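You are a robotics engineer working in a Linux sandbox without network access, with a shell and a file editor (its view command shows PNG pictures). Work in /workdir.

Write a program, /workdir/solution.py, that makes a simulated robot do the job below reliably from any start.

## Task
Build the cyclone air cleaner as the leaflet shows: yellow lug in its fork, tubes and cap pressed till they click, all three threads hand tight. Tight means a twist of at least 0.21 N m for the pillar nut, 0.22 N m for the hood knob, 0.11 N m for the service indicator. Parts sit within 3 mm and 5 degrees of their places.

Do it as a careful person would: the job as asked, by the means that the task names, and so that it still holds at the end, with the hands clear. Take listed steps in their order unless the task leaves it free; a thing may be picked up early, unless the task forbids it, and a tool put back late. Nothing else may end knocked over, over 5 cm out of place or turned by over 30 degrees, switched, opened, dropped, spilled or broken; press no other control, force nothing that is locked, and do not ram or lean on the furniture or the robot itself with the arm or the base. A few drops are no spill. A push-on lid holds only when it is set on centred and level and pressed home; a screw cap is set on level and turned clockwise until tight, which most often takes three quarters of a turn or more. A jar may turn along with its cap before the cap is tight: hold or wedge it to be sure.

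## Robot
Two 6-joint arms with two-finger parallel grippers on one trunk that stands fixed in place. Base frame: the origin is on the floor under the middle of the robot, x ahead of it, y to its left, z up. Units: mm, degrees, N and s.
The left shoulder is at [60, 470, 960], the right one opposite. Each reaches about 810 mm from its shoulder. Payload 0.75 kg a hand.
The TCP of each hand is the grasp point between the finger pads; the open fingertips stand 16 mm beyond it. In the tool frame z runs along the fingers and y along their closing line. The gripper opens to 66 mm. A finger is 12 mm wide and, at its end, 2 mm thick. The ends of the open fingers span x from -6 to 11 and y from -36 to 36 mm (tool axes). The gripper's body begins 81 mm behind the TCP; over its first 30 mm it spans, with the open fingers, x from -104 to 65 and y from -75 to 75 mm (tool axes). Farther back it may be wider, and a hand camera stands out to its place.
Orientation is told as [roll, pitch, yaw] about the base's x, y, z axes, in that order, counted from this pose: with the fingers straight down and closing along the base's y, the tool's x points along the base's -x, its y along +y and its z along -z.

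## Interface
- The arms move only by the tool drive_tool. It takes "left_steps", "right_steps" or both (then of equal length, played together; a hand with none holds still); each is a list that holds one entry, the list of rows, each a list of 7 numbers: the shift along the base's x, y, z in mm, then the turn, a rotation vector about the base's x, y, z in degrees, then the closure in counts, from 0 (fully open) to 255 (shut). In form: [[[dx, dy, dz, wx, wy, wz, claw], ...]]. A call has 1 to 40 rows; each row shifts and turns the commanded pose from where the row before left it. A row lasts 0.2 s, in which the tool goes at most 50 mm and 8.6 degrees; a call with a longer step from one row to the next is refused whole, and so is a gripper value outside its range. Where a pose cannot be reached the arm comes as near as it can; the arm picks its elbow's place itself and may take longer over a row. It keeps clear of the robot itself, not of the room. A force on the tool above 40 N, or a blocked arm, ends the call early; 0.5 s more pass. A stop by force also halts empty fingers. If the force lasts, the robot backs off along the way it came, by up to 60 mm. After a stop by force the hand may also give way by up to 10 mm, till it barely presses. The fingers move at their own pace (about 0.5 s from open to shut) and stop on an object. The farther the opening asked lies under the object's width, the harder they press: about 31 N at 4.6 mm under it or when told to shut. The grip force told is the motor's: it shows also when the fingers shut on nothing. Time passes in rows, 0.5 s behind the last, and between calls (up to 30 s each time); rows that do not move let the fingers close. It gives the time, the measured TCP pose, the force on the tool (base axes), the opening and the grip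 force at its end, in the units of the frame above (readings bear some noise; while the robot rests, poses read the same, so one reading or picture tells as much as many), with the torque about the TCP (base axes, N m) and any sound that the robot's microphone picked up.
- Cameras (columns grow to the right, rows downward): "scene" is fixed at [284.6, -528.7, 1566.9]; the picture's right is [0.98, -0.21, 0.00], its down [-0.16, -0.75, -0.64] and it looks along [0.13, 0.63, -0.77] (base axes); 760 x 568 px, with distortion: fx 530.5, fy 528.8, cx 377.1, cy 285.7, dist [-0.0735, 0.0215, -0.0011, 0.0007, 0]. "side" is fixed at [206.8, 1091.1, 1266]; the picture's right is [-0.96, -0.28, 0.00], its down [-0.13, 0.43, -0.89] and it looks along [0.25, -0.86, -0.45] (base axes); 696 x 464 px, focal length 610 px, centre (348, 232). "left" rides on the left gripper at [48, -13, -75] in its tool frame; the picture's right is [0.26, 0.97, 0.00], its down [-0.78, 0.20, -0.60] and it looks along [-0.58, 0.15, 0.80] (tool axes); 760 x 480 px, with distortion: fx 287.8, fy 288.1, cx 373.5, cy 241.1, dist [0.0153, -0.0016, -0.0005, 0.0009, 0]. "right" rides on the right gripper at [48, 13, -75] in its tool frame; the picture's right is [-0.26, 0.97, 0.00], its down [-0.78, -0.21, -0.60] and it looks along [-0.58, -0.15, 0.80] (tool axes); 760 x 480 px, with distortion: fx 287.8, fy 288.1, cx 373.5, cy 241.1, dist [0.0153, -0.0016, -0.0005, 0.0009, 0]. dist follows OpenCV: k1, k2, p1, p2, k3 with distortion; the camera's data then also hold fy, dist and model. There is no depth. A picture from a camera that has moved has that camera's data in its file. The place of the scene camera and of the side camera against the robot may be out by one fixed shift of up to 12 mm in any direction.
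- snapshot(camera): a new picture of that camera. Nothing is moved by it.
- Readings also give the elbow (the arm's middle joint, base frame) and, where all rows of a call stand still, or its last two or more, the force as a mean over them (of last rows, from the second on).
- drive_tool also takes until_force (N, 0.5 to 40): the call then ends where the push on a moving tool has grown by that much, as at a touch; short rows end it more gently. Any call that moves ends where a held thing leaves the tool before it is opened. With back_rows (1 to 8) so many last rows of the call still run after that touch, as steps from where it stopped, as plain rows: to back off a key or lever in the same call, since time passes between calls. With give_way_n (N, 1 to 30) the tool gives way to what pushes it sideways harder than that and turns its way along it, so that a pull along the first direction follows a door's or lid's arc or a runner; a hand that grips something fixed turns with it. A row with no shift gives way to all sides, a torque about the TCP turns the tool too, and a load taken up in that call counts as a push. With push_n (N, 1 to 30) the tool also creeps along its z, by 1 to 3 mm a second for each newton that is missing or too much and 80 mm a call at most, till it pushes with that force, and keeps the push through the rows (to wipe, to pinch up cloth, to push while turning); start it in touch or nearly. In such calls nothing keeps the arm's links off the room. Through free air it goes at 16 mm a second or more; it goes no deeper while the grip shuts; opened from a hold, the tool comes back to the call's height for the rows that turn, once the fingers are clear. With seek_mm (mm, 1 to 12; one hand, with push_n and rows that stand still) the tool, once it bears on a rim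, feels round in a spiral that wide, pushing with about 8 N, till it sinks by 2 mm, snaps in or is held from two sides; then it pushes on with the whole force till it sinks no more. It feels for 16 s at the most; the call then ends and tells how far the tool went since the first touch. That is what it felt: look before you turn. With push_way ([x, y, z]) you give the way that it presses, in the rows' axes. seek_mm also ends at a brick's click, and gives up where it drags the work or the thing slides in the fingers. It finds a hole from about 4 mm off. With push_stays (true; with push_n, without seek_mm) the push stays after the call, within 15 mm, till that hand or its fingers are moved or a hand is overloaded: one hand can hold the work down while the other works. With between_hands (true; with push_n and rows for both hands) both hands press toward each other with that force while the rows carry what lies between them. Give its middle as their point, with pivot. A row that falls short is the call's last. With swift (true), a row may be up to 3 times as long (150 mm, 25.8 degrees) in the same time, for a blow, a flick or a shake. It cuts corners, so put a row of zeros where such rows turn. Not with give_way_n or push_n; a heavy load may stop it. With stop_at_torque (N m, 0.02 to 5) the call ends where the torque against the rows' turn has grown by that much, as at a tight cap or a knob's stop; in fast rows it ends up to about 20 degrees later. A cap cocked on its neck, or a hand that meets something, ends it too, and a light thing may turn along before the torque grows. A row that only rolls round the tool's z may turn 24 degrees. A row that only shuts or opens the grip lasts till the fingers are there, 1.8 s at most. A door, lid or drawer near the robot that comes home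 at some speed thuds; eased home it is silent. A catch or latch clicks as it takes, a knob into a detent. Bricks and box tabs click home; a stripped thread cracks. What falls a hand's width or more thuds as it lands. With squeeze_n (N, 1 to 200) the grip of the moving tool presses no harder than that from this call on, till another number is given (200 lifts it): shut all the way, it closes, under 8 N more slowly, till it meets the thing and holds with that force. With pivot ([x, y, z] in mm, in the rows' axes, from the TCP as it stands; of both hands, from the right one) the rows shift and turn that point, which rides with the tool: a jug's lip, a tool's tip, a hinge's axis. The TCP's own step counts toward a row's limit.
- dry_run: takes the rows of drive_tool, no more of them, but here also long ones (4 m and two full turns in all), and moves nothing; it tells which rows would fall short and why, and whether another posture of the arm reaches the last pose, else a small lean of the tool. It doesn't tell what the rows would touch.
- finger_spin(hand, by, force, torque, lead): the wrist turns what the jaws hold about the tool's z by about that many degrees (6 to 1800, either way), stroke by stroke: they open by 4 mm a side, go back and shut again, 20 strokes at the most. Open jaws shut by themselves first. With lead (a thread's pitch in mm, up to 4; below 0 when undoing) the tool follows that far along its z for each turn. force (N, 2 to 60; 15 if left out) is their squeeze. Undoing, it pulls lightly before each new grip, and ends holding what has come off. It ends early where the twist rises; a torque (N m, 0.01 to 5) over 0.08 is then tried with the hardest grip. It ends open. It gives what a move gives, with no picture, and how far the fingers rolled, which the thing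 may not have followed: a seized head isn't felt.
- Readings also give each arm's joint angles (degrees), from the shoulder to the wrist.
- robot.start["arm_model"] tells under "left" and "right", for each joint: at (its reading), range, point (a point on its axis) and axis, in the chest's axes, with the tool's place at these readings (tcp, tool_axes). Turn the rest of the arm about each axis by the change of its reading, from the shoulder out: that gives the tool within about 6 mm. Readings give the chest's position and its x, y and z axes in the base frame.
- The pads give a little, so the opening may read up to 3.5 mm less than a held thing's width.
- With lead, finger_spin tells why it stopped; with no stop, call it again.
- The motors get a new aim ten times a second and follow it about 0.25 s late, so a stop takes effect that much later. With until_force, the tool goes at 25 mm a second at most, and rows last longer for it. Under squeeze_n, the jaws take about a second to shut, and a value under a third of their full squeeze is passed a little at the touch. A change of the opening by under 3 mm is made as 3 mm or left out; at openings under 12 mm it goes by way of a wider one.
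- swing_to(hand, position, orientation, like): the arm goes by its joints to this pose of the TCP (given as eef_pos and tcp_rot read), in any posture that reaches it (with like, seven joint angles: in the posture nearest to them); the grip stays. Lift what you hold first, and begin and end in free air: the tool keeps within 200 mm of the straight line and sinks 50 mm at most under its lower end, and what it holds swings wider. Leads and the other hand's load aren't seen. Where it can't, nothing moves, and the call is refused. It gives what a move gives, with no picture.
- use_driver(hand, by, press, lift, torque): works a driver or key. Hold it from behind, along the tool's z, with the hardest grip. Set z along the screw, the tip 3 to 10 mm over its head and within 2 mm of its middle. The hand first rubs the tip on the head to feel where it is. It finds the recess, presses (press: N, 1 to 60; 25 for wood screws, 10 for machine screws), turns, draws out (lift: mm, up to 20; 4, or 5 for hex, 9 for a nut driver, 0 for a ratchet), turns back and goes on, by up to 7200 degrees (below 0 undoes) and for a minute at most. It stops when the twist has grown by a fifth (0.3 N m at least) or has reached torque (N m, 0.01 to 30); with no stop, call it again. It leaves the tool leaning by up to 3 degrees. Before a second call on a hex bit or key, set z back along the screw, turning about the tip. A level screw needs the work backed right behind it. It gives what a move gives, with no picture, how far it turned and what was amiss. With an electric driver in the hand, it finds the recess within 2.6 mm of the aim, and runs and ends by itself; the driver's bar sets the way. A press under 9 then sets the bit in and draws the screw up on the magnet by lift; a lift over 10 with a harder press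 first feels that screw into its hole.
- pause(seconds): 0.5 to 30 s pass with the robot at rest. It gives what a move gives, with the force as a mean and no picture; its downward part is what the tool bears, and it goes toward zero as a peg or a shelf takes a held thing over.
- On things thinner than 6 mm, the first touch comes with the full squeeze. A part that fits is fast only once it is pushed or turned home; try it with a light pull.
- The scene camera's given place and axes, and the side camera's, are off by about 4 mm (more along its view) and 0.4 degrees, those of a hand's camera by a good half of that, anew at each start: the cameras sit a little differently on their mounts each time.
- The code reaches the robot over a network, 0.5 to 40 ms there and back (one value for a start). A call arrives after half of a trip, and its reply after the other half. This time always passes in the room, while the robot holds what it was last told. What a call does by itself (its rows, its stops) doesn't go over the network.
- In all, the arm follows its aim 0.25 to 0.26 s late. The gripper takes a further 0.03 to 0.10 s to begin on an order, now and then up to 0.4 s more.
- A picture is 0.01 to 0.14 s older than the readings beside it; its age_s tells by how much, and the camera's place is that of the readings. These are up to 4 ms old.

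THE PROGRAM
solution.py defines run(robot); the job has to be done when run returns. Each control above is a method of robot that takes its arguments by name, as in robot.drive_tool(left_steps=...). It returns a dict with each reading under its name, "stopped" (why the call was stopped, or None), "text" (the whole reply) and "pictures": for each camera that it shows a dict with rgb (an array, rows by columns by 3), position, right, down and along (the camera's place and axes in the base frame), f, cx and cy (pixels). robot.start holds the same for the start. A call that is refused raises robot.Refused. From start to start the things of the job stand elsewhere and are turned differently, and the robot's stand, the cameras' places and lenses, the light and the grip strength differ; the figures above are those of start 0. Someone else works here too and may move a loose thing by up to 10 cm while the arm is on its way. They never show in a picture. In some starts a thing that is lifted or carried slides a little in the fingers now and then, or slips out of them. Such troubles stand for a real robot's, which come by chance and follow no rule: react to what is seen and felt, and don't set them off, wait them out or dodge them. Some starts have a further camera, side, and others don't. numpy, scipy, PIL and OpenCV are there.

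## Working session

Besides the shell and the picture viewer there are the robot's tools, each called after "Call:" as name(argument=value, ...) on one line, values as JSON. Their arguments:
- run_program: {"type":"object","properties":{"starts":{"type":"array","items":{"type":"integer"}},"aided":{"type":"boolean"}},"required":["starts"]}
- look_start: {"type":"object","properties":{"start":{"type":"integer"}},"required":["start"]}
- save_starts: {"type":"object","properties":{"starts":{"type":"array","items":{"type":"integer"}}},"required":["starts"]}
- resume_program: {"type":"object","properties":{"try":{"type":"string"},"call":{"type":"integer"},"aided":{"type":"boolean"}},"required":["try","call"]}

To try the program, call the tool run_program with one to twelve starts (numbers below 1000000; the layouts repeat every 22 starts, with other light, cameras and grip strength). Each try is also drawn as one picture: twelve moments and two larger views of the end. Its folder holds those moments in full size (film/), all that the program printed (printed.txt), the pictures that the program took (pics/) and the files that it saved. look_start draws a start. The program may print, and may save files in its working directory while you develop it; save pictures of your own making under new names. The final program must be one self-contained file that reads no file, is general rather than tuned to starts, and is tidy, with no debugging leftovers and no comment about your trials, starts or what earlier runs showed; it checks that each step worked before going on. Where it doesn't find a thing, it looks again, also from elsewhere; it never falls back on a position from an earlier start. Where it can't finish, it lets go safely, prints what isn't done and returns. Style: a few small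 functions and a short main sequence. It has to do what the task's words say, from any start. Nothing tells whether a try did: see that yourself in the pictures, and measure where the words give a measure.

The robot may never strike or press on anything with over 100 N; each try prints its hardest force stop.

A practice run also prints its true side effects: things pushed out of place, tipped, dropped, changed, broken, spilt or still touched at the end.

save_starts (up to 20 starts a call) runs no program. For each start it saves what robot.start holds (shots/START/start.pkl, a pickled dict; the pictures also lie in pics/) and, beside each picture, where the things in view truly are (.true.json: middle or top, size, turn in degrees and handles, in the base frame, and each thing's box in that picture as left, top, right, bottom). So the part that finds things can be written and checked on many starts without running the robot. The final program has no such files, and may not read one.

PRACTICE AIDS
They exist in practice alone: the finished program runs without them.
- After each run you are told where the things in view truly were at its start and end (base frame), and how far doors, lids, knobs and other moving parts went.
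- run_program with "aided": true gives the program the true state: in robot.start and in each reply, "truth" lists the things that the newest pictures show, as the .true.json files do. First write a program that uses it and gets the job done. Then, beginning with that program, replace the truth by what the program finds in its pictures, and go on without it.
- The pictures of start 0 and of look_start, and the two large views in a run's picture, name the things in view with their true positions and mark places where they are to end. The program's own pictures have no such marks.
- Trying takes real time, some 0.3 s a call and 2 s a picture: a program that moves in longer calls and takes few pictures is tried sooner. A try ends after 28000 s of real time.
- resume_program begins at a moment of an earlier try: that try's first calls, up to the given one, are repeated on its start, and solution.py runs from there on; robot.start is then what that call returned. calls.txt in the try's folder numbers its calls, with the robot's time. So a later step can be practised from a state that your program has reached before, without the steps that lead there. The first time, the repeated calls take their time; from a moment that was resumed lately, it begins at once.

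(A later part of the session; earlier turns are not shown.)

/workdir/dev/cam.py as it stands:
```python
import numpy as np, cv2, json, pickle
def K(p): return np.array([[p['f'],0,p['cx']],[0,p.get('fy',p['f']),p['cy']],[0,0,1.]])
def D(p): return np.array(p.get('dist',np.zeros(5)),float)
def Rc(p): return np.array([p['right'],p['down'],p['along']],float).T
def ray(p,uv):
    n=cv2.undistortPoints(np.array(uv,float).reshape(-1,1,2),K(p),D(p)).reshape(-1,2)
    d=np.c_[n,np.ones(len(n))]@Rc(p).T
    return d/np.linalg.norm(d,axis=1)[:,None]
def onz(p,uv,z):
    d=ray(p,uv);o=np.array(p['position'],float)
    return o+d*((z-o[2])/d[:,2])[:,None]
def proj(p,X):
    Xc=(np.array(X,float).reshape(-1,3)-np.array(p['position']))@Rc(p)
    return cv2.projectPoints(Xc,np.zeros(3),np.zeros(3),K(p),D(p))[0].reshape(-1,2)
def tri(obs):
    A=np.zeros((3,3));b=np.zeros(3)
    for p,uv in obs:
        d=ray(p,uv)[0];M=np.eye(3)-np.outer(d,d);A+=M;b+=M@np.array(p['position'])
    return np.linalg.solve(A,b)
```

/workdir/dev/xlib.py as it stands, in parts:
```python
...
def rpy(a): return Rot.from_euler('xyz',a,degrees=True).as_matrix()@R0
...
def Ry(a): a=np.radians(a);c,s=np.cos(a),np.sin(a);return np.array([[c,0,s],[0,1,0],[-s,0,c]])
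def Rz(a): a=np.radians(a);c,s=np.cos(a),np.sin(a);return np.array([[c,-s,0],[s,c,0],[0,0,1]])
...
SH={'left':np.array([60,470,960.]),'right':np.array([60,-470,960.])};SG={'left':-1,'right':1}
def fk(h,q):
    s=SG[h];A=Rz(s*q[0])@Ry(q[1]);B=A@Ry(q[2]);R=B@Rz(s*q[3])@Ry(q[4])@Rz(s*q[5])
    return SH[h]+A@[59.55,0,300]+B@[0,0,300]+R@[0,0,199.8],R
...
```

Call:
run_program(starts=[0], aided=true)

```text
start 0: the program ran to its end; ended at 164 s after 188 calls; force stops 0; side effects: none; picture: runs/004_start0/film.png
truly, at the start (base frame, mm): cleaner canister middle [602.0, 262.0, 794.0], turned 57.0 degrees; safety element middle [514.0, 507.0, 769.0], turned -169.0 degrees; main element middle [487.0, 630.0, 782.0], turned 91.0 degrees; sealing washer middle [394.0, -118.0, 765.0], turned -81.0 degrees; cyclone head middle [647.0, 532.0, 786.0], turned -97.0 degrees; rain hood middle [607.0, -1.0, 758.0], turned -87.0 degrees; pillar nut middle [621.0, -179.0, 751.0], turned -130.0 degrees; hood knob middle [505.0, -251.0, 751.0], turned 6.0 degrees; service indicator middle [330.0, -194.0, 754.0], turned 91.0 degrees; transit cap middle [397.0, -257.0, 747.0], turned 86.0 degrees; swirl tube middle [346.0, 214.0, 752.0], turned -68.0 degrees; swirl tube middle [409.0, 343.0, 752.0], turned -57.0 degrees; swirl tube middle [366.0, 115.0, 752.0], turned 45.0 degrees; swirl tube middle [346.0, 328.0, 752.0], turned -101.0 degrees; swirl tube middle [422.0, 236.0, 753.0], turned 178.0 degrees; swirl tube middle [394.0, 286.0, 753.0], turned 44.0 degrees
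truly, at the end (base frame, mm): cleaner canister middle [602.0, 262.0, 794.0], turned 57.0 degrees; safety element middle [514.0, 507.0, 769.0], turned -169.0 degrees; main element middle [487.0, 630.0, 782.0], turned 91.0 degrees; sealing washer middle [394.0, -118.0, 765.0], turned -81.0 degrees; cyclone head middle [647.0, 532.0, 786.0], turned -97.0 degrees; rain hood middle [607.0, -1.0, 758.0], turned -87.0 degrees; pillar nut middle [621.0, -179.0, 751.0], turned -130.0 degrees; hood knob middle [505.0, -251.0, 751.0], turned 6.0 degrees; service indicator middle [330.0, -194.0, 754.0], turned 91.0 degrees; transit cap middle [397.0, -257.0, 747.0], turned 86.0 degrees; swirl tube middle [346.0, 214.0, 752.0], turned -68.0 degrees; swirl tube middle [409.0, 343.0, 752.0], turned -57.0 degrees; swirl tube middle [366.0, 115.0, 752.0], turned 45.0 degrees; swirl tube middle [346.0, 328.0, 752.0], turned -101.0 degrees; swirl tube middle [422.0, 236.0, 753.0], turned 178.0 degrees; swirl tube middle [394.0, 286.0, 753.0], turned 44.0 degrees
-2.9  -4.  -10.4] dq [ 0.   0.3  1.2 -0.1  0.2 -0.5] None
right swing t 127.6 [ 387. -127. 1008.] err [  1.5  -0.8 -14.1] dq [-0.2  1.8 -0.2  0.   0.5 -0.4] None
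right swing t 128.7 [ 350.  -79. 1014.] err [-2.4 -1.9 -8.6] dq [ 0.   0.1  1.4  0.1 -0.6  0.3] None
right swing t 130.4 [ 435. -148.  956.] err [-2.6 -0.6 -7.7] dq [ 0.2  0.5  0.9  0.  -0.2  0.4] None
right swing t 132.1 [ 492. -214.  975.] err [ -1.    0.3 -16.7] dq [ 0.1  1.9  0.1 -0.2  0.2 -0.2] None
right swing t 134.6 [ 488. -136.  972.] err [-0.7 -2.  -8.8] dq [-0.1  0.1  1.5  0.2 -0.6  0.5] None
right swing t 136.3 [ 334. -181.  887.] err [ -0.1  -3.2 -11.3] dq [-0.2  1.7 -0.1 -0.5  0.1  0.2] None
right swing t 137.6 [ 505. -170. 1017.] err [ -2.5  -1.6 -23.3] dq [-0.   1.7  1.2  0.1  0.1 -0.2] None
right swing t 139.4 [458. -79. 950.] err [-2.2 -3.2 -9. ] dq [-0.1  0.5  0.6  0.1  0.3 -0.1] None
right swing t 141.1 [ 371. -345.  937.] err [-0.8  0.4 -7.7] dq [ 0.2  1.5 -0.2 -0.2  0.3 -0.3] None
right swing t 142.9 [ 374. -280.  936.] err [-1.  -2.1 -8.5] dq [-0.1  1.1  0.2 -0.1  0.   0.4] None
right swing t 144.8 [411. -94. 964.] err [-1.4 -3.2 -8.8] dq [-0.   0.3  1.1 -0.4 -0.4 -0.3] None
right swing t 146.0 [ 419. -269.  980.] err [  1.4   1.6 -13.3] dq [-0.1  1.9 -0.2  0.2 -0.1 -0.3] None
right swing t 147.4 [ 525. -151.  976.] err [ -5.4  -1.8 -10.3] dq [ 0.2  0.4  0.9 -0.3  0.5 -0.5] None
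right swing t 148.8 [ 365. -323.  957.] err [ 1.8 -0.1 -8.8] dq [-0.4  1.4 -0.   0.3 -0.6 -0.4] None
right swing t 150.3 [ 439. -184.  893.] err [-4.9 -5.5 -8. ] dq [-0.2  0.3  1.   0.2  0.4  0.1] None
right swing t 151.9 [ 355. -146.  997.] err [ -0.3  -2.9 -15.1] dq [-0.1  1.2  1.1 -0.2 -0.6 -0.3] None
right swing t 153.4 [ 354. -237. 1036.] err [ -1.2   1.3 -14.4] dq [ 0.3  1.6  0.8  0.1 -0.2  0.2] None
right swing t 154.5 [332. -98. 985.] err [-3.3 -3.  -6.7] dq [ 0.2  0.4  0.8 -0.3  0.4  0.3] None
right swing t 156.0 [ 363. -116.  851.] err [ 0.2 -1.  -2.1] dq [-0.2  0.5 -0.4  0.3  0.6 -0.4] None
right swing t 157.4 [ 364. -201.  975.] err [ -2.3  -1.5 -16.1] dq [ 0.3  1.6  1.  -0.4 -0.5 -0.1] None
right swing t 159.3 [372. -88. 984.] err [  0.1  -1.7 -15. ] dq [-0.1  1.6  0.1  0.1  0.4 -0.1] None
right swing t 160.5 [409. -22. 855.] err [-4.2 -6.  -9. ] dq [-0.1  0.3  1.1  0.1  0.3  0.5] None
right swing t 162.3 [ 483. -187.  895.] err [ -2.6  -2.  -16.6] dq [ 0.   1.9 -0.2 -0.2  0.5 -0.2] None
right swing t 163.9 [ 310. -470. 1060.] err [ 2.5  1.4 -3.6] dq [ 0.2  0.9 -0.1  0.2 -0.2  0. ] None
```

```bash
cd /workdir; ls runs; head -120 runs/004*/printed.txt | cut -c1-420 | grep -v '^right_\|^chest'
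```

```text
003_start0
004_start0
left swing t 1.2 [ 400  300 1000] err [-1.1 -0.6 -0.8] dq [ 0.1  0.2 -0.1  0.   0.4  0.2] None
time: 1.2
left_eef_pos: [398.9, 299.4, 999.2]
left_tcp_rot: [0.1, 0.5, -19.8]
left_wrist_force: [0.3, -0.5, 1.2]
left_moment: [0.01, 0.06, 0.03]
left_finger_gap: 66.0
left_grasp_force: 0.0
left_joint angles: [26.7, 5.1, 0.0, 95.4, 0.0, 80.0, 6.8]
left_elbow: [136.9, 431.1, 1252.9]
left t 1.9 cmd [ 400.  300. 1000.] [  0.   0. -20.] err [-1.1 -0.7 -1.3] [0.3 0.4 0.2] F [-0.1, -0.5, 1.8] [0.03, 0.09, -0.01] None []
   dq [ 0.13  0.29 -0.05  0.    0.37  0.23]
left t 2.6 cmd [ 400.  300. 1000.] [  0.   0. -20.] err [-1.2 -0.5 -1.5] [0.3 0.4 0.2] F [-0.7, -0.2, 2.3] [0.01, 0.1, 0.01] None []
   dq [ 0.13  0.29 -0.05  0.    0.27  0.23]
left t 3.4 cmd [ 401.  300. 1000.] [  0.   0. -20.] err [-2.1 -0.6 -2.2] [ 0.3  0.5 -0. ] F [-0.5, 0.3, 0.9] [0.01, 0.04, 0.01] None []
   dq [0.2  0.22 0.26 0.   0.22 0.2 ]
left t 4.1 cmd [ 402.  300. 1000.] [  0.   0. -20.] err [-2.9 -0.5 -3.6] [ 0.4  0.7 -0. ] F [-1.3, 1.1, 0.3] [0.03, 0.09, 0.0] None []
   dq [0.27 0.25 0.47 0.   0.17 0.17]
left t 4.8 cmd [ 403.  300. 1000.] [  0.   0. -20.] err [-3.6 -0.4 -4.8] [ 0.4  0.9 -0. ] F [-1.9, 1.8, -1.3] [-0.05, 0.02, 0.0] None []
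   dq [0.24 0.19 0.69 0.   0.12 0.24]
left t 5.5 cmd [ 404.  300. 1000.] [  0.   0. -20.] err [-4.1  0.4 -5.9] [ 0.5  1.  -0. ] F [-2.5, 2.0, -1.0] [-0.02, -0.01, 0.02] None []
   dq [0.2  0.22 0.8  0.   0.07 0.2 ]
left t 6.3 cmd [ 405.  300. 1000.] [  0.   0. -20.] err [-4.5  0.9 -6. ] [ 0.5  1.  -0. ] F [-3.7, 0.8, -0.8] [-0.05, -0.01, -0.04] None []
   dq [0.17 0.16 1.02 0.   0.02 0.17]
left t 7.0 cmd [ 406.  300. 1000.] [  0.   0. -20.] err [-4.   1.3 -6.4] [ 0.5  1.  -0. ] F [-2.7, 1.5, -0.6] [0.01, 0.0, -0.03] None []
   dq [ 0.03  0.19  0.94  0.   -0.03  0.03]
left t 7.7 cmd [ 407.  300. 1000.] [  0.   0. -20.] err [-4.5  1.1 -6.5] [ 0.5  1.  -0. ] F [-2.7, 1.6, -1.2] [-0.04, 0.01, -0.01] None []
   dq [ 0.1   0.12  1.06  0.   -0.08  0.1 ]
left t 8.4 cmd [ 408.  300. 1000.] [  0.   0. -20.] err [-3.3  0.3 -5.5] [ 0.4  0.8 -0. ] F [-2.5, 1.3, -0.9] [-0.05, -0.1, 0.0] None []
   dq [ 0.16  0.25  0.78  0.   -0.03  0.16]
left t 9.2 cmd [ 406.  300. 1000.] [  0.   0. -20.] err [-1.   0.7 -5.4] [ 0.4  0.8 -0. ] F [-0.2, 0.5, 0.0] [-0.02, -0.03, 0.02] None []
   dq [ 0.03  0.59  0.34  0.    0.07 -0.07]
left t 9.9 cmd [ 404.  300. 1000.] [  0.   0. -20.] err [ 1.   0.7 -5.4] [ 0.4  0.8 -0. ] F [1.1, -0.6, 1.1] [0.0, 0.0, 0.0] None []
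   dq [-0.1   0.92 -0.1   0.    0.17 -0.1 ]
left t 10.6 cmd [ 402.  300. 1000.] [  0.   0. -20.] err [ 0.5  1.1 -8. ] [ 0.7  1.2 -0. ] F [3.7, -1.7, 0.0] [0.05, 0.1, 0.01] None []
   dq [-0.13  1.25 -0.03  0.    0.27 -0.13]
left t 11.3 cmd [ 400.  300. 1000.] [  0.   0. -20.] err [  0.6   0.7 -10. ] [ 0.8  1.5 -0. ] F [3.2, -1.5, 0.9] [0.01, 0.08, -0.01] None []
   dq [-0.07  1.49 -0.05  0.    0.27 -0.17]
left t 12.1 cmd [ 398.  300. 1000.] [  0.   0. -20.] err [ 1.   1.  -9.7] [ 0.8  1.5 -0. ] F [3.6, -1.6, 0.3] [0.02, 0.09, -0.01] None []
   dq [-0.2   1.52 -0.08  0.    0.26 -0.2 ]
left t 12.8 cmd [ 396.  300. 1000.] [  0.   0. -20.] err [ 0.3  0.  -9.3] [ 0.8  1.5 -0. ] F [4.4, -1.0, -0.1] [0.02, 0.08, -0.03] None []
   dq [-0.04  1.55 -0.2   0.    0.36 -0.04]
left t 13.5 cmd [ 396.  302. 1000.] [  0.   0. -20.] err [ -0.7  -1.2 -10. ] [ 0.8  1.5 -0. ] F [2.4, -1.4, -0.5] [0.03, 0.04, 0.02] None []
   dq [0.23 1.41 0.09 0.   0.2  0.23]
left t 14.2 cmd [ 396.  304. 1000.] [  0.   0. -20.] err [-1.1 -1.3 -9.6] [ 0.8  1.5 -0. ] F [3.5, -1.1, 0.4] [0.05, 0.09, 0.02] None []
   dq [0.31 1.38 0.08 0.   0.25 0.21]
left t 15.0 cmd [ 396.  306. 1000.] [  0.   0. -20.] err [-0.3 -1.6 -9.4] [ 0.8  1.5 -0. ] F [3.2, -1.1, 1.1] [0.01, 0.09, 0.02] None []
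   dq [ 0.28  1.54 -0.03  0.    0.29  0.18]
left t 15.7 cmd [ 396.  308. 1000.] [  0.   0. -20.] err [ -0.6  -1.4 -10.1] [ 0.8  1.5 -0. ] F [2.7, -1.6, -0.2] [0.01, 0.05, 0.01] None []
   dq [0.26 1.5  0.07 0.   0.13 0.26]
left t 16.4 cmd [396. 308. 997.] [  0.   0. -20.] err [-0.3 -1.5 -8.3] [ 0.7  1.3 -0. ] F [2.5, -1.0, 0.9] [0.02, 0.09, 0.01] None []
   dq [ 0.26  1.39 -0.08  0.    0.29  0.26]
left t 17.1 cmd [396. 308. 994.] [  0.   0. -20.] err [-0.8 -0.5 -8. ] [ 0.7  1.3 -0. ] F [2.8, -1.9, 0.6] [0.02, 0.08, -0.03] None []
   dq [0.16 1.18 0.08 0.   0.34 0.16]
left t 17.9 cmd [396. 308. 991.] [  0.   0. -20.] err [-0.9 -0.5 -7.5] [ 0.7  1.2 -0. ] F [1.6, -1.3, 1.7] [0.03, 0.1, 0.01] None []
   dq [0.16 1.06 0.14 0.   0.2  0.16]
left t 18.6 cmd [396. 308. 988.] [  0.   0. -20.] err [-0.9 -0.6 -6.8] [ 0.6  1.1 -0. ] F [2.3, -1.3, 1.0] [0.04, 0.09, 0.01] None []
   dq [0.16 0.94 0.11 0.   0.15 0.16]
left t 19.3 cmd [396. 308. 991.] [  0.   0. -20.] err [ -1.5  -0.2 -10. ] [ 0.7  1.2 -0. ] F [1.2, -0.1, -1.3] [-0.05, -0.09, 0.0] None []
   dq [ 0.16  1.06  0.64  0.   -0.3   0.16]
left t 20.0 cmd [396. 308. 994.] [  0.   0. -20.] err [ -2.9   0.5 -12.9] [ 0.8  1.6 -0. ] F [-0.2, 0.1, -0.7] [-0.08, -0.05, 0.01] None []
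   dq [ 0.16  1.18  0.98  0.   -0.36  0.06]
left t 20.8 cmd [396. 308. 997.] [  0.   0. -20.] err [ -2.9   0.9 -13.5] [ 1.   1.8 -0. ] F [0.3, 0.6, -1.8] [-0.05, -0.05, 0.02] None []
   dq [ 0.06  1.29  1.02  0.   -0.31  0.06]
left t 21.5 cmd [ 396.  308. 1000.] [  0.   0. -20.] err [ -2.1   0.8 -13.1] [ 0.8  1.7 -0. ] F [-0.2, -0.2, -1.4] [-0.06, -0.09, -0.02] None []
   dq [ 0.06  1.4   0.87  0.   -0.27  0.06]
left t 22.2 cmd [ 396.  308. 1003.] [  0.   0. -20.] err [ -2.2   0.7 -13.7] [ 1.   1.9 -0. ] F [-0.1, -0.6, -2.1] [-0.08, -0.09, 0.04] None []
   dq [ 0.06  1.5   0.82  0.   -0.22  0.06]
{'stopped': None, 'text': 'left hand would fall short: row 2 (row 2: the arm is stretched; short by 205.0 mm and 0.0 degrees; no clear posture reaches the last pose from here)', 'left hand would fall short': 'row 2 (row 2: the arm is stretched; short by 205.0 mm and 0.0 degrees; no clear posture reaches the last pose from here)', 'truth': [{'name': 'cleaner canister', 'centre': [602.0, 262.0, 794.0], 'size': [280.0, 
time: 23.8
left_eef_pos: [393.9, 308.7, 989.8]
left_tcp_rot: [0.3, 2.0, -20.0]
left_wrist_force: [-0.7, -0.4, -2.0]
left_mean force: [0.14, -0.07, -1.91]
left_moment: [-0.06, -0.11, 0.01]
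left_finger_gap: 66.0
left_grasp_force: 0.1
left_joint angles: [25.8, 4.9, 0.0, 97.5, -0.1, 79.7, 5.8]
left_elbow: [137.0, 433.0, 1254.0]
left swing t 25.7 [720 290 990] err [ -3.9   0.1 -13.4] dq [ 0.1  0.4  1.   1.4  0.4 -1.5] None
left swing t 26.7 [730 190 990] err [ -4.9  -3.  -14.7] dq [ 0.5  0.3  1.3 -0.7  0.   0.6] None
left swing t 27.7 [700 170 900] err [ -3.8   0.  -12.7] dq [ 0.2  0.6  0.8 -0.4  0.1  0.3] None
left swing t 28.8 [700 290 900] err [ -2.1   5.2 -27.2] dq [-0.3  2.4 -0.4  0.9  0.7 -0.9] None
left swing t 30.5 [ 500  300 1050] err [  4.    1.1 -13.4] dq [-0.1  1.7 -0.2 -0.4 -0.1  0.2] None
right swing t 32.3 [ 300 -450 1050] err [ 1.3  0.8 -3.3] dq [ 0.3  1.  -0.2 -0.2  0.4  0.3] None
left swing t 34.0 [515. 235. 936.] err [-1.3  3.1 -7.5] dq [-0.2  0.1  1.5 -0.3 -0.5 -0.1] None
left swing t 36.9 [ 506.  465. 1012.] err [  1.4  -2.5 -15.5] dq [ 0.2  2.1 -0.1  0.2  0.1  0.3] None
left swing t 39.2 [417. 311. 934.] err [ -0.6   2.6 -11.1] dq [-0.2  1.6  0.  -0.3  0.2 -0.4] None
left swing t 40.6 [530. 294. 950.] err [-2.8  1.1 -8. ] dq [-0.   0.4  0.9  0.1 -0.2  0.5] None
left swing t 42.1 [ 471.  545. 1070.] err [  3.6   1.9 -12.7] dq [-0.   1.7  0.  -0.3 -0.3  0. ] None
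left swing t 43.7 [502. 269. 989.] err [-1.5 -1.2 -2.7] dq [ 0.   0.5 -0.3  0.5  0.7 -0.5] None
left swing t 46.0 [ 354.  516. 1048.] err [ 3.   0.3 -7.2] dq [ 0.4  1.4 -0.1 -0.5 -0.2  0.4] None
left swing t 47.9 [427. 175. 998.] err [-4.3  3.  -8.6] dq [-0.1  0.2  1.2  0.3  0.1 -0.2] None
left swing t 50.2 [447. 199. 944.] err [-1.7 -0.1 -4. ] dq [ 0.2  0.5  0.  -0.   0.3 -0.1] None
left swing t 52.1 [388. 571. 985.] err [ 1.8  0.6 -8.5] dq [ 0.2  1.3 -0.  -0.2 -0.5 -0. ] None
left swing t 53.2 [ 458.  577. 1005.] err [-2.5 -0.3 -6.6] dq [-0.2  0.3  0.9  0.3 -0.2 -0.4] None
left swing t 54.5 [ 450.  467. 1037.] err [ 0.  -0.3 -9.7] dq [-0.   1.3  0.1  0.4  0.3  0.3] None
left swing t 56.6 [ 373.  586. 1063.] err [-0.6 -0.5 -9.8] dq [ 0.1  1.   0.8 -0.1 -0.2 -0. ] None
left swing t 59.1 [563. 562. 970.] err [-4.8  0.8 -7.8] dq [-0.1  0.1  1.3 -0.2 -0.1 -0.2] None
```

```bash
cd /workdir/dev; python3 -c "
import pickle,numpy as np,cv2
L=pickle.load(open('../runs/004_start0/log.pkl','rb'))
print(L[0].keys(),L[0]['truth'][:1])
ims=[r['pictures']['left']['rgb'][::-1,::-1,::-1] for r in L[:4]]
cv2.imwrite('../v/a.png',np.vstack([np.hstack(ims[:2]),np.hstack([ims[3],ims[2]])]))"
```

```text
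dict_keys(['stopped', 'text', 'taken', 'truth', 'pictures', 'tag', 'cam', 'state', 'cq']) [{'name': 'cleaner canister', 'centre': [602.0, 262.0, 794.0], 'size': [280.0, 156.0, 108.0], 'yaw': 57.0, 'tilt': 0, 'foot_top_z': [740.0, 848.0]}]
```

View /workdir/v/a.png

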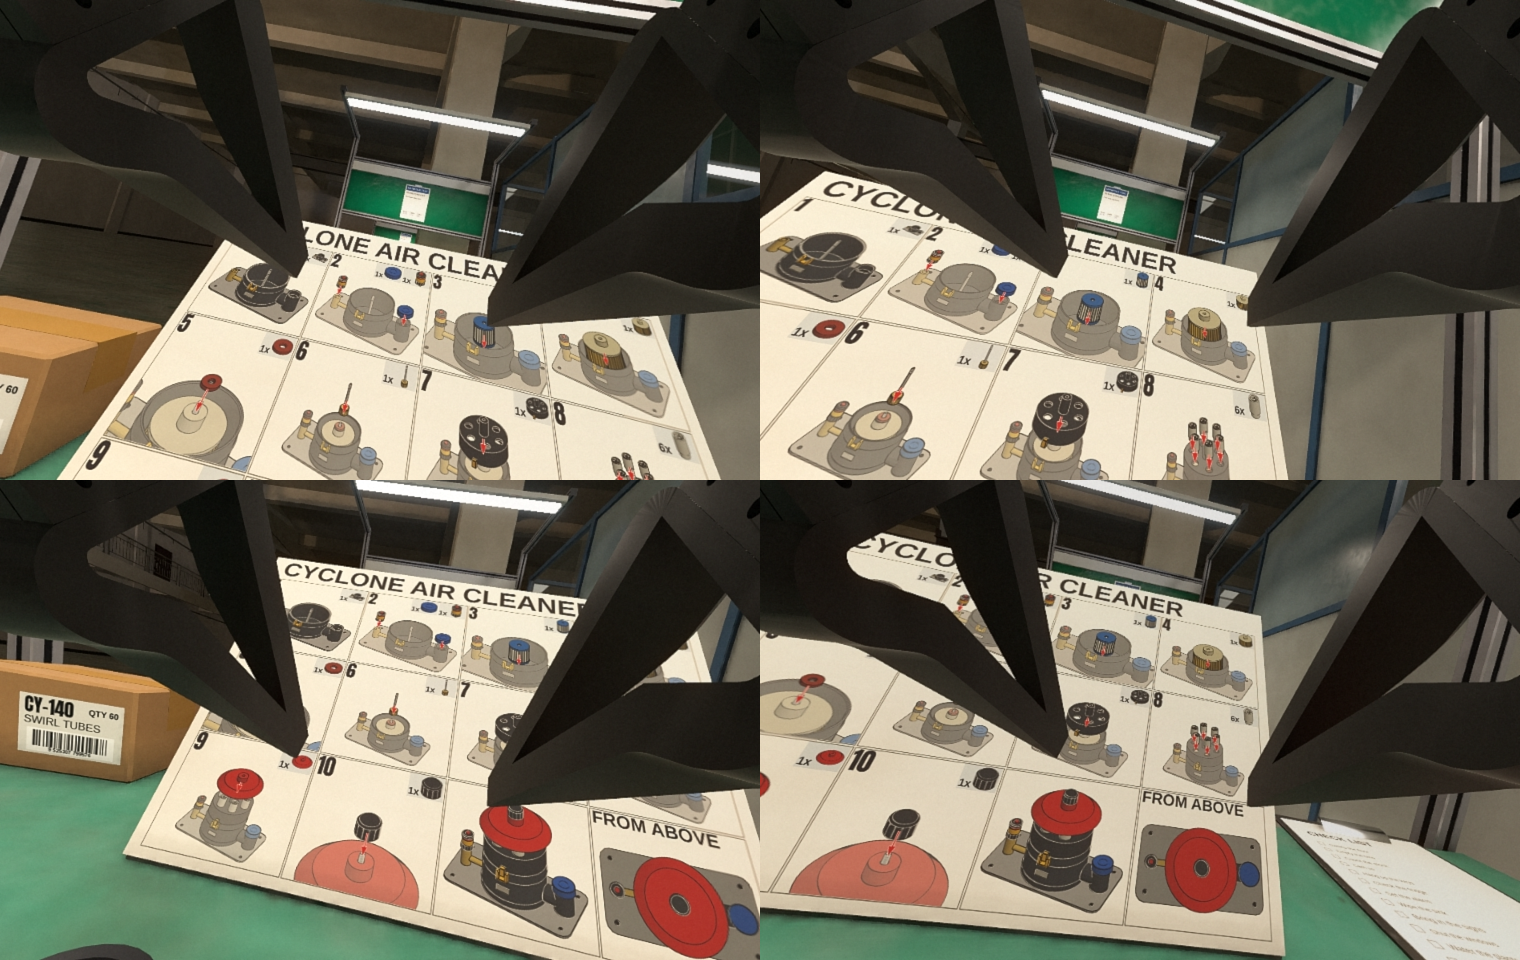

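```bash
cd /workdir/dev; python3 -c "
import cv2,numpy as np
a=cv2.imread('../v/a.png')
def c(x,y,w=130,h=140): return cv2.resize(a[y:y+h,x:x+w],(390,420),interpolation=cv2.INTER_CUBIC)
cv2.imwrite('../v/b.png',np.hstack([c(885,215,140,150),c(1160,370,105,110),c(980,780,145,155)]))
import pickle
L=pickle.load(open('../runs/004_start0/log.pkl','rb'))
ims=[cv2.putText(cv2.resize(r['pictures'][r['cam']]['rgb'][::-1,::-1,::-1],(253,160),interpolation=cv2.INTER_AREA),str(i),(3,15),0,.5,(0,255,255)) for i,r in enumerate(L)][4::2]
cv2.imwrite('../v/c.png',np.vstack([np.hstack(ims[i*6:i*6+6]) for i in range(6)]))
"; ls ../runs/004_start0/pics | tail -5
```

```text
207_right.png
209_right.json
209_right.png
211_right.json
211_right.png
```

View /workdir/v/b.png

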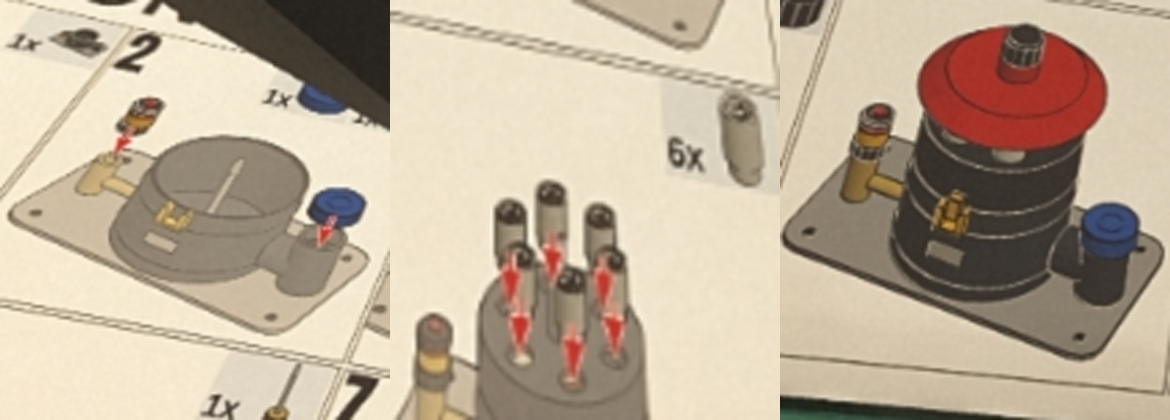

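View /workdir/v/c.png

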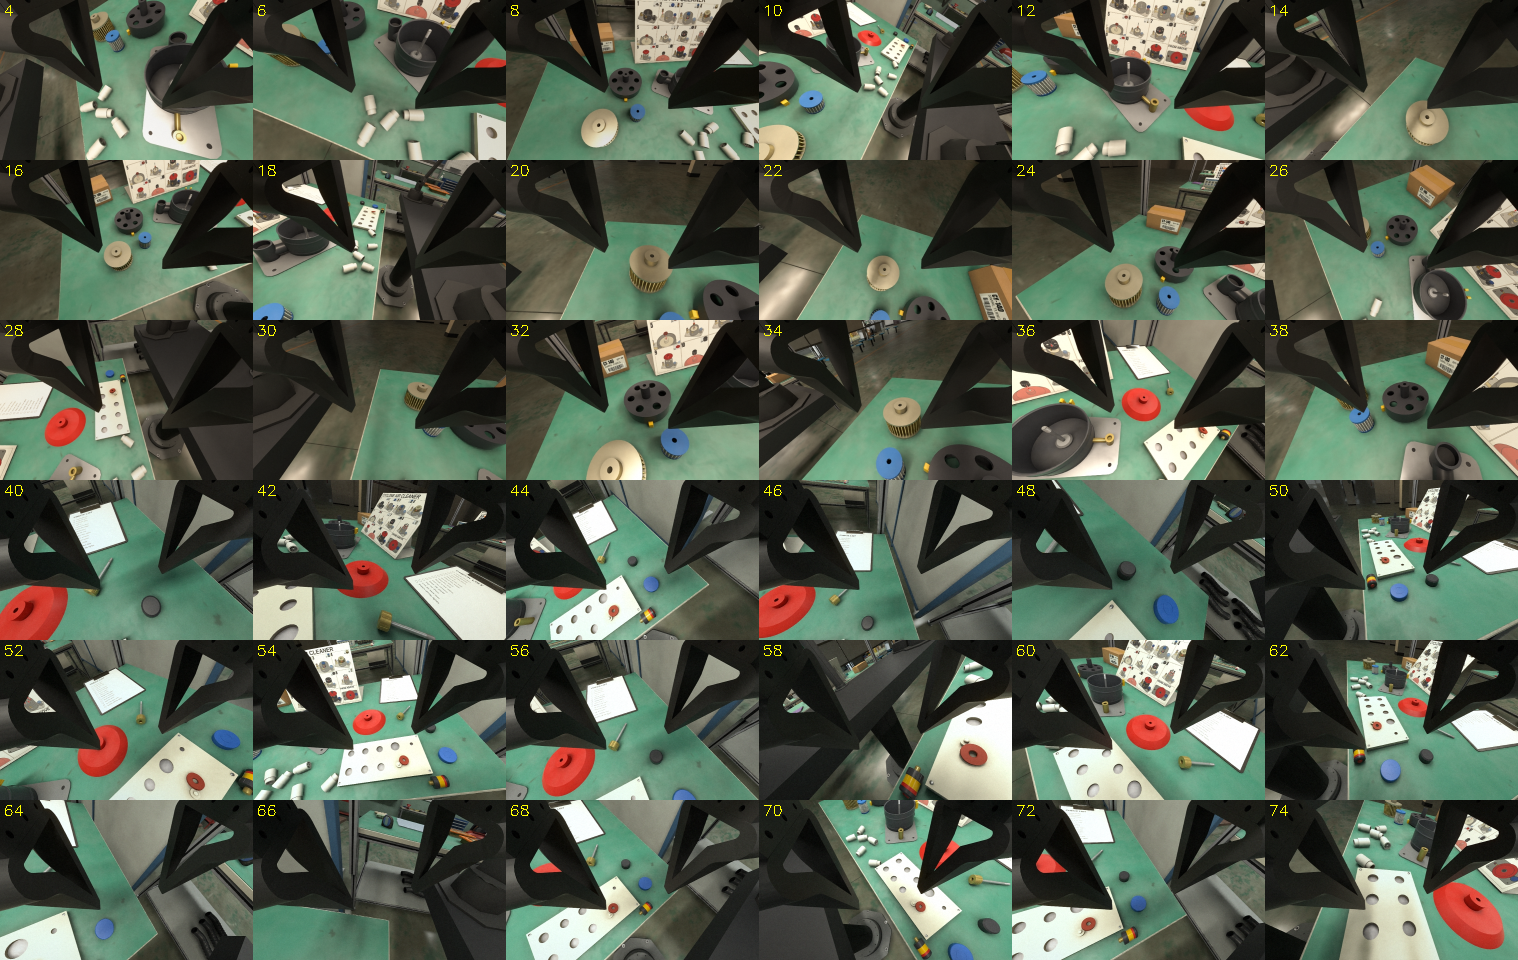

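```bash
cd /workdir/dev; cat > sfm.py <<'E'
import sys,pickle,numpy as np,cv2,time
from cam import *
from xlib import *
np.set_printoptions(precision=2,suppress=True,linewidth=200)
def masks(L):
    M={}
    for h in('left','right'):
        a=np.array([cv2.blur(r['pictures'][h]['rgb'][...,1],(3,3)) for r in L if r['cam']==h])
        if not len(a): continue
        m=(np.percentile(a,80,axis=0)<58).astype(np.uint8)
        M[h]=1-cv2.dilate(m,np.ones((15,15),np.uint8))
    return M
def feats(p,m):
    g=cv2.cvtColor(p['rgb'],cv2.COLOR_RGB2GRAY)
    s=cv2.SIFT_create(1500,contrastThreshold=0.008,enable_precise_upscale=True)
    k,d=s.detectAndCompute(g,m)
    d=np.sqrt(d/d.sum(1,keepdims=True))
    return np.array([x.pt for x in k]),d
def tracks(P,F):
    par={}
    def find(a):
        while par.setdefault(a,a)!=a: par[a]=par[par[a]];a=par[a]
        return a
    N=[cv2.undistortPoints(f[0].reshape(-1,1,2),K(p),D(p)).reshape(-1,2) for p,f in zip(P,F)]
    W=[ray(p,f[0]) for p,f in zip(P,F)]
    pairs=[]
    for i in range(len(P)):
        for j in range(i):
            S=F[i][1]@F[j][1].T;b=S.argmax(1);s=np.partition(S,-2,axis=1)[:,-2:]
            ok=(np.sqrt(np.maximum(2-2*s[:,1],0))<.8*np.sqrt(2-2*s[:,0]))&(S.argmax(0)[b]==np.arange(len(b)))
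            a=np.flatnonzero(ok);b=b[ok]
            t=P[i]['position']-P[j]['position'];t=t/np.linalg.norm(t)
            ok=abs(np.cross(W[i][a],W[j][b])@t)<.15;a,b=a[ok],b[ok]
            if len(a)<25: continue
            E,m=cv2.findEssentialMat(N[i][a],N[j][b],np.eye(3),cv2.RANSAC,.999,1./288)
            m=m.ravel()>0
            if m.sum()<22: continue
            pairs.append((i,j,N[i][a[m]],N[j][b[m]]))
    return pairs
if __name__=='__main__':
    L=pickle.load(open(sys.argv[1]+'/log.pkl','rb'))
    M=masks(L);cv2.imwrite('../v/a.png',np.hstack(list(M.values()))*255)
    P=[r['pictures'][r['cam']] for r in L]
    F=[feats(p,M[r['cam']]) for p,r in zip(P,L)]
    print([len(f[0]) for f in F])
    pr=tracks(P,F);print(len(pr),sum(len(x[2]) for x in pr))
    c=np.zeros(len(P),int)
    for i,j,a,b in pr: c[i]+=len(a);c[j]+=len(a)
    print(c)
    pickle.dump(pr,open(sys.argv[1]+'/pairs.pkl','wb'))
E
ls -ld ../runs/004_start0; time python3 sfm.py ../runs/004_start0
```

```text
drwxr-xr-x 4 agent agent 4096 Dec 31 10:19 ../runs/004_start0
[1285, 1252, 1196, 1260, 859, 936, 588, 839, 1135, 1261, 1081, 901, 1056, 860, 1023, 1066, 1127, 895, 1065, 1066, 879, 1017, 934, 1067, 1067, 1271, 1038, 985, 897, 1003, 772, 908, 996, 1111, 1122, 1105, 805, 925, 931, 1201, 1005, 1028, 1079, 1078, 945, 927, 1067, 1118, 1028, 980, 943, 1000, 1006, 965, 1122, 995, 1034, 1022, 997, 1096, 1047, 962, 1019, 1002, 1008, 964, 1031, 1011, 981, 1039, 981, 1037, 1032, 1031, 992, 980]
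344 17470
[ 917  991 1264 1277    0   38   44  684 1587 1782  272  293 1758  298  369  559 1136  298  195  734  289 1595  385  923  365 1909  479  752  202  867  246  226  851  309  243  789   59  140  296
 1332   34   69  628 1303   51    0   50 1110    0   92  138  124   22   55  676  164  105   35    0  225 1187    0  256  712   64   60   75   60   73   29  104  217  149  206   51   63]
real	0m29.439s
user	0m51.339s
sys	0m1.879s
```

```bash
cd /workdir/dev; cat > fit1.py <<'E'
import sys,pickle,numpy as np,cv2,time
from cam import *
from xlib import *
from scipy.optimize import least_squares
np.set_printoptions(precision=2,suppress=True,linewidth=200)
d=sys.argv[1]
L=pickle.load(open(d+'/log.pkl','rb'));pr=pickle.load(open(d+'/pairs.pkl','rb'))
H=[r['cam'] for r in L];P=[r['pictures'][r['cam']] for r in L]
Q=np.array([np.delete(r['state'][r['cam']+'_joint angles'],2) for r in L])
CQ=np.array([r['cq'] for r in L])
I=np.concatenate([[i]*len(a) for i,j,a,b in pr]);J=np.concatenate([[j]*len(a) for i,j,a,b in pr])
A=np.vstack([np.c_[a,np.ones(len(a))] for i,j,a,b in pr]);B=np.vstack([np.c_[b,np.ones(len(a))] for i,j,a,b in pr])
def chain(h,q):
    s=SG[h];A0=Rz(s*q[0]);A=A0@Ry(q[1]);B=A@Ry(q[2]);C=B@Rz(s*q[3]);E=C@Ry(q[4]);R=E@Rz(s*q[5])
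    e=SH[h]+A@[59.55,0,300];w=e+B@[0,0,300];t=w+R@[0,0,199.8]
    ax=np.array([s*A0[:,2],A[:,1],B[:,1],s*B[:,2],C[:,1],s*R[:,2]]);pt=np.array([SH[h],SH[h],e,w,w,w])
    ms=[(1,.8,(SH[h]+e)/2),(2,.7,(e+w)/2),(5,.9,w+R@[-5,0,90])]
    tau=np.array([sum(m*np.cross(c-pt[j],[0,0,-9.81e-3])@ax[j] for k,m,c in ms if k>=j) for j in range(6)])
    return t,R,tau
TAU=np.array([chain(h,q)[2] for h,q in zip(H,Q)])
MT=[]
for h,q,p in zip(H,Q,P):
    t,R=fk(h,q);MT.append((R.T@(p['position']-t),R.T@Rc(p)))
if __name__=='__main__': print([m[0] for m in MT[:3]],[m[0] for m in MT[-3:]])
def res(C,R):
    a=np.einsum('nij,nj->ni',R[I],A);b=np.einsum('nij,nj->ni',R[J],B);t=C[I]-C[J]
    la=np.cross(t,b);lb=np.cross(t,a);e=(a*la).sum(1)
    la=np.einsum('nji,nj->ni',R[I],la)[:,:2];lb=np.einsum('nji,nj->ni',R[J],lb)[:,:2]
    return 288*e/np.sqrt((la**2).sum(1)+(lb**2).sum(1))
def poses(x):
    C=[];Rr=[]
    for k,(h,q) in enumerate(zip(H,Q)):
        y=x.reshape(2,-1)[int(h=='right')]
        t,R=fk(h,q+y[:6]+y[12:18]*TAU[k]+y[18:24]*np.tanh(TAU[k]/.02)+y[24:30]*np.tanh((Q[k]-CQ[k]-[0,1,.5,0,0,0])/.1))
        C.append(t+R@(MT[k][0]+y[6:9]));Rr.append(R@Rot.from_rotvec(y[9:12],degrees=True).as_matrix()@MT[k][1])
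    return np.array(C),np.array(Rr)
if __name__=='__main__':
  x=np.zeros(60)
  print('raw',np.median(abs(res(*poses(x)))))
  for name,sig in (('off',[3]*6+[3]*3+[.3]*3+[1e-4]*18),('off+mount',[3]*6+[6]*3+[3]*3+[1e-4]*18),('grav',[3]*6+[6]*3+[3]*3+[2]*6+[1e-4]*12),('back',[3]*6+[6]*3+[3]*3+[2]*6+[1]*6+[1e-4]*6),('fric',[3]*6+[6]*3+[3]*3+[2]*6+[1]*12)):
    sig=np.tile(sig,2)
    for fs in ((3,.5) if name=='off' else (.5,)):
        def f(x):
            r=res(*poses(x));return np.r_[np.sign(r)*fs*np.sqrt(np.log1p((r/fs)**2)),x/sig]
        x=least_squares(f,x,x_scale=sig,max_nfev=15).x
    r=abs(res(*poses(x)));print(name,np.percentile(r,[25,50,75,90]));print(x.reshape(2,5,6)[0]);print(x.reshape(2,5,6)[1])
  pickle.dump(x,open(d+'/x.pkl','wb'))
E
time python3 fit1.py ../runs/004_start0
```

```text
[array([ 46.89, -12.85, -74.97]), array([ 48.04, -12.68, -74.61]), array([ 47.24, -13.46, -75.1 ])] [array([ 47.42,  13.17, -75.34]), array([ 47.4 ,  13.37, -75.64]), array([ 48.34,  12.59, -75.37])]
raw 1.372840312897143
off [0.11 0.25 0.47 0.8 ]
[[ 0.04  0.44 -0.12 -0.64  0.05  0.4 ]
 [ 1.07  2.72  1.04  0.09 -0.35 -0.01]
 [ 0.    0.    0.    0.   -0.    0.  ]
 [-0.    0.   -0.    0.    0.    0.  ]
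 [ 0.   -0.    0.    0.    0.    0.  ]]
[[-0.66  0.17  0.26  2.48 -0.78 -1.6 ]
 [-1.04  1.63 -1.18 -0.1  -0.16 -0.03]
 [ 0.    0.   -0.    0.   -0.   -0.  ]
 [-0.    0.    0.    0.    0.   -0.  ]
 [ 0.   -0.    0.    0.    0.    0.  ]]
off+mount [0.11 0.25 0.47 0.8 ]
[[ 0.04  0.44 -0.12 -0.64  0.05  0.88]
 [ 1.16  3.13  1.05  0.09 -0.35  0.47]
 [ 0.    0.    0.    0.   -0.    0.  ]
 [-0.    0.   -0.    0.    0.    0.  ]
 [ 0.   -0.    0.    0.    0.    0.  ]]
[[-0.66  0.17  0.26  2.48 -0.77 -1.01]
 [-0.9   1.16 -1.2  -0.1  -0.16 -0.62]
 [ 0.    0.   -0.    0.   -0.   -0.  ]
 [ 0.    0.    0.    0.    0.   -0.  ]
 [ 0.   -0.    0.    0.    0.    0.  ]]
grav [0.11 0.25 0.47 0.78]
[[ 0.08  0.45 -0.39 -0.62  0.08  0.6 ]
 [ 1.05  2.86  1.01  0.08 -0.34  0.21]
 [ 0.   -0.    0.07  0.12 -0.12  0.99]
 [ 0.    0.   -0.   -0.    0.    0.  ]
 [ 0.    0.    0.    0.    0.    0.  ]]
[[-0.66 -0.14  0.37  2.46 -0.73 -0.52]
 [-1.03  0.91 -0.48 -0.08 -0.15 -1.08]
 [-0.    0.02  0.01  0.44  0.04  0.55]
 [ 0.   -0.    0.    0.    0.    0.  ]
 [ 0.   -0.    0.    0.    0.    0.  ]]
back [0.11 0.25 0.46 0.78]
[[ 0.08  0.41 -0.36 -0.62  0.09  0.76]
 [ 1.1   3.06  0.94  0.09 -0.33  0.36]
 [-0.   -0.    0.07  0.24 -0.15 -0.44]
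 [-0.    0.05 -0.04 -0.01  0.01  0.04]
 [ 0.    0.    0.    0.    0.    0.  ]]
[[-0.65 -0.13  0.32  2.46 -0.68 -0.26]
 [-0.87  0.69 -0.28 -0.08 -0.15 -1.32]
 [ 0.    0.02 -0.    0.12  0.02 -0.29]
 [ 0.   -0.01  0.04  0.04  0.01  0.07]
 [ 0.   -0.    0.    0.    0.    0.  ]]
fric [0.1  0.22 0.42 0.71]
[[ 0.04  0.33 -0.15 -0.63  0.11  1.58]
 [ 1.17  4.06  0.57  0.11 -0.33  1.19]
 [-0.    0.    0.02  0.08 -0.22 -0.14]
 [ 0.    0.04 -0.02 -0.02  0.    0.07]
 [ 0.04  0.    0.01  0.03  0.03  0.04]]
[[-0.63 -0.02 -0.08  2.43 -0.62 -0.32]
 [-0.82  1.05  0.21 -0.06 -0.14 -1.26]
 [ 0.   -0.    0.09  0.06 -0.14 -0.14]
 [-0.   -0.   -0.01  0.04  0.01  0.11]
 [-0.   -0.02  0.   -0.    0.04 -0.  ]]
real	0m35.686s
user	0m46.528s
sys	0m0.493s
```

```bash
cd /workdir/dev; cat > fit2.py <<'E'
import fit1
from fit1 import *
for h in('left','right'):
    k=[i for i in range(len(L)) if H[i]==h]
    o=[];rr=[]
    for i in k:
        s=L[i]['state'];t=np.array(s[h+'_eef_pos']);R=rpy(s[h+'_tcp_rot'])
        o.append(R.T@(P[i]['position']-t));rr.append(R.T@Rc(P[i]))
    o=np.array(o);rr=Rot.from_matrix(rr);m=rr.mean()
    print(h,o.mean(0),o.std(0),np.round(m.as_matrix(),5).tolist(),(rr*m.inv()).as_rotvec(degrees=True).std(0),m.as_rotvec(degrees=True).tolist())
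    dq=[]
    for i in k:
        R=Rot.from_matrix(Rc(P[i])).as_matrix()@m.as_matrix().T;t=P[i]['position']-R@o.mean(0)
        f=lambda q:np.r_[fk(h,q)[0]-t,Rot.from_matrix(fk(h,q)[1]@R.T).as_rotvec()*300]
        q=least_squares(f,Q[i]).x;dq.append(q-Q[i]);Q[i]=q;MT[i]=(o.mean(0),m.as_matrix())
    print(np.mean(dq,0),np.std(dq,0))
x=pickle.load(open(d+'/x.pkl','rb'))
for name,sig in (('off',[3]*6+[3]*3+[.3]*3+[1e-4]*18),('grav',[3]*6+[3]*3+[.3]*3+[2]*6+[1e-4]*12),('back',[3]*6+[3]*3+[.3]*3+[2]*6+[1]*6+[1e-4]*6),('fric',[3]*6+[3]*3+[.3]*3+[2]*6+[1]*12)):
    sig=np.tile(sig,2);fs=.5;x[sig<1e-3]=0
    def f(x):
        r=res(*poses(x));return np.r_[np.sign(r)*fs*np.sqrt(np.log1p((r/fs)**2)),.3*x/sig]
    x=least_squares(f,x,x_scale=sig,max_nfev=10).x
    r=abs(res(*poses(x)));print(name,np.round(np.percentile(r,[25,50,75,90]),3).tolist());print(x.reshape(2,30)[0]);print(x.reshape(2,30)[1])
pickle.dump(poses(x),open(d+'/poses.pkl','wb'))
E
time python3 fit2.py ../runs/004_start0
```

```text
left [ 47.79 -13.05 -74.92] [0.62 0.47 0.19] [[0.25534, -0.77587, -0.57692], [0.96685, 0.20461, 0.15275], [-0.00047, -0.59679, 0.80239]] [0.05 0.07 0.04] [-31.173887454722575, -23.974897063019263, 72.48074694609852]
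[ 0.09 -0.   -0.01 -0.08 -0.01  0.16] [0.05 0.1  0.17 0.07 0.1  0.07]
right [ 47.99  12.91 -75.44] [0.48 0.39 0.25] [[-0.25663, -0.7754, -0.57698], [0.96651, -0.20635, -0.15257], [-0.00076, -0.59681, 0.80239]] [0.06 0.06 0.03] [-25.71796202697522, -33.35870577920656, 100.84341255895673]
[ 0.03 -0.09  0.13  0.04 -0.1   0.07] [0.04 0.06 0.11 0.05 0.06 0.03]
off [0.11, 0.247, 0.472, 0.798]
[ 0.04  0.44 -0.12 -0.63  0.05  0.38  1.07  2.71  1.06  0.09 -0.35 -0.03  0.    0.    0.    0.   -0.    0.    0.    0.   -0.    0.    0.    0.    0.   -0.    0.    0.    0.    0.  ]
[-0.66  0.17  0.25  2.47 -0.77 -1.59 -1.05  1.62 -1.2  -0.1  -0.16 -0.03 -0.    0.   -0.    0.   -0.   -0.    0.    0.    0.    0.    0.   -0.    0.   -0.    0.    0.    0.   -0.  ]
grav [0.109, 0.245, 0.464, 0.777]
[ 0.07  0.45 -0.39 -0.62  0.08  0.37  0.99  2.66  1.02  0.08 -0.34 -0.03 -0.   -0.    0.07  0.12 -0.12  1.12 -0.    0.   -0.   -0.    0.    0.    0.    0.    0.    0.    0.    0.  ]
[-0.65 -0.1   0.31  2.46 -0.7  -1.56 -1.26  1.72 -0.4  -0.08 -0.15 -0.03  0.    0.01  0.01  0.44  0.04  1.52 -0.   -0.    0.    0.    0.    0.    0.   -0.    0.    0.    0.   -0.  ]
back [0.109, 0.245, 0.462, 0.778]
[ 0.08  0.41 -0.36 -0.62  0.09  0.37  1.02  2.72  0.94  0.09 -0.33 -0.03  0.   -0.    0.07  0.23 -0.16 -4.04 -0.    0.05 -0.04 -0.01  0.01  0.12  0.    0.    0.    0.    0.    0.  ]
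[-0.65 -0.1   0.29  2.46 -0.67 -1.55 -1.18  1.71 -0.28 -0.08 -0.15 -0.03 -0.    0.01 -0.    0.16  0.02 -3.33  0.   -0.01  0.03  0.04  0.01  0.14 -0.   -0.    0.   -0.    0.   -0.  ]
fric [0.097, 0.216, 0.412, 0.702]
[ 0.02  0.27 -0.23 -0.62  0.15  0.35  0.96  2.97  0.57  0.1  -0.33 -0.03  0.    0.01  0.04 -0.16 -0.29 -2.29  0.    0.03 -0.03  0.01  0.02  0.08  0.05  0.01  0.01  0.04  0.02  0.04]
[-0.61 -0.06  0.01  2.44 -0.58 -1.53 -1.29  2.22  0.07 -0.05 -0.14 -0.04 -0.    0.    0.06  0.07 -0.08 -1.75 -0.   -0.01  0.    0.04  0.01  0.14 -0.01 -0.01  0.01 -0.01  0.03 -0.02]
real	0m25.419s
user	0m32.802s
sys	0m0.345s
```

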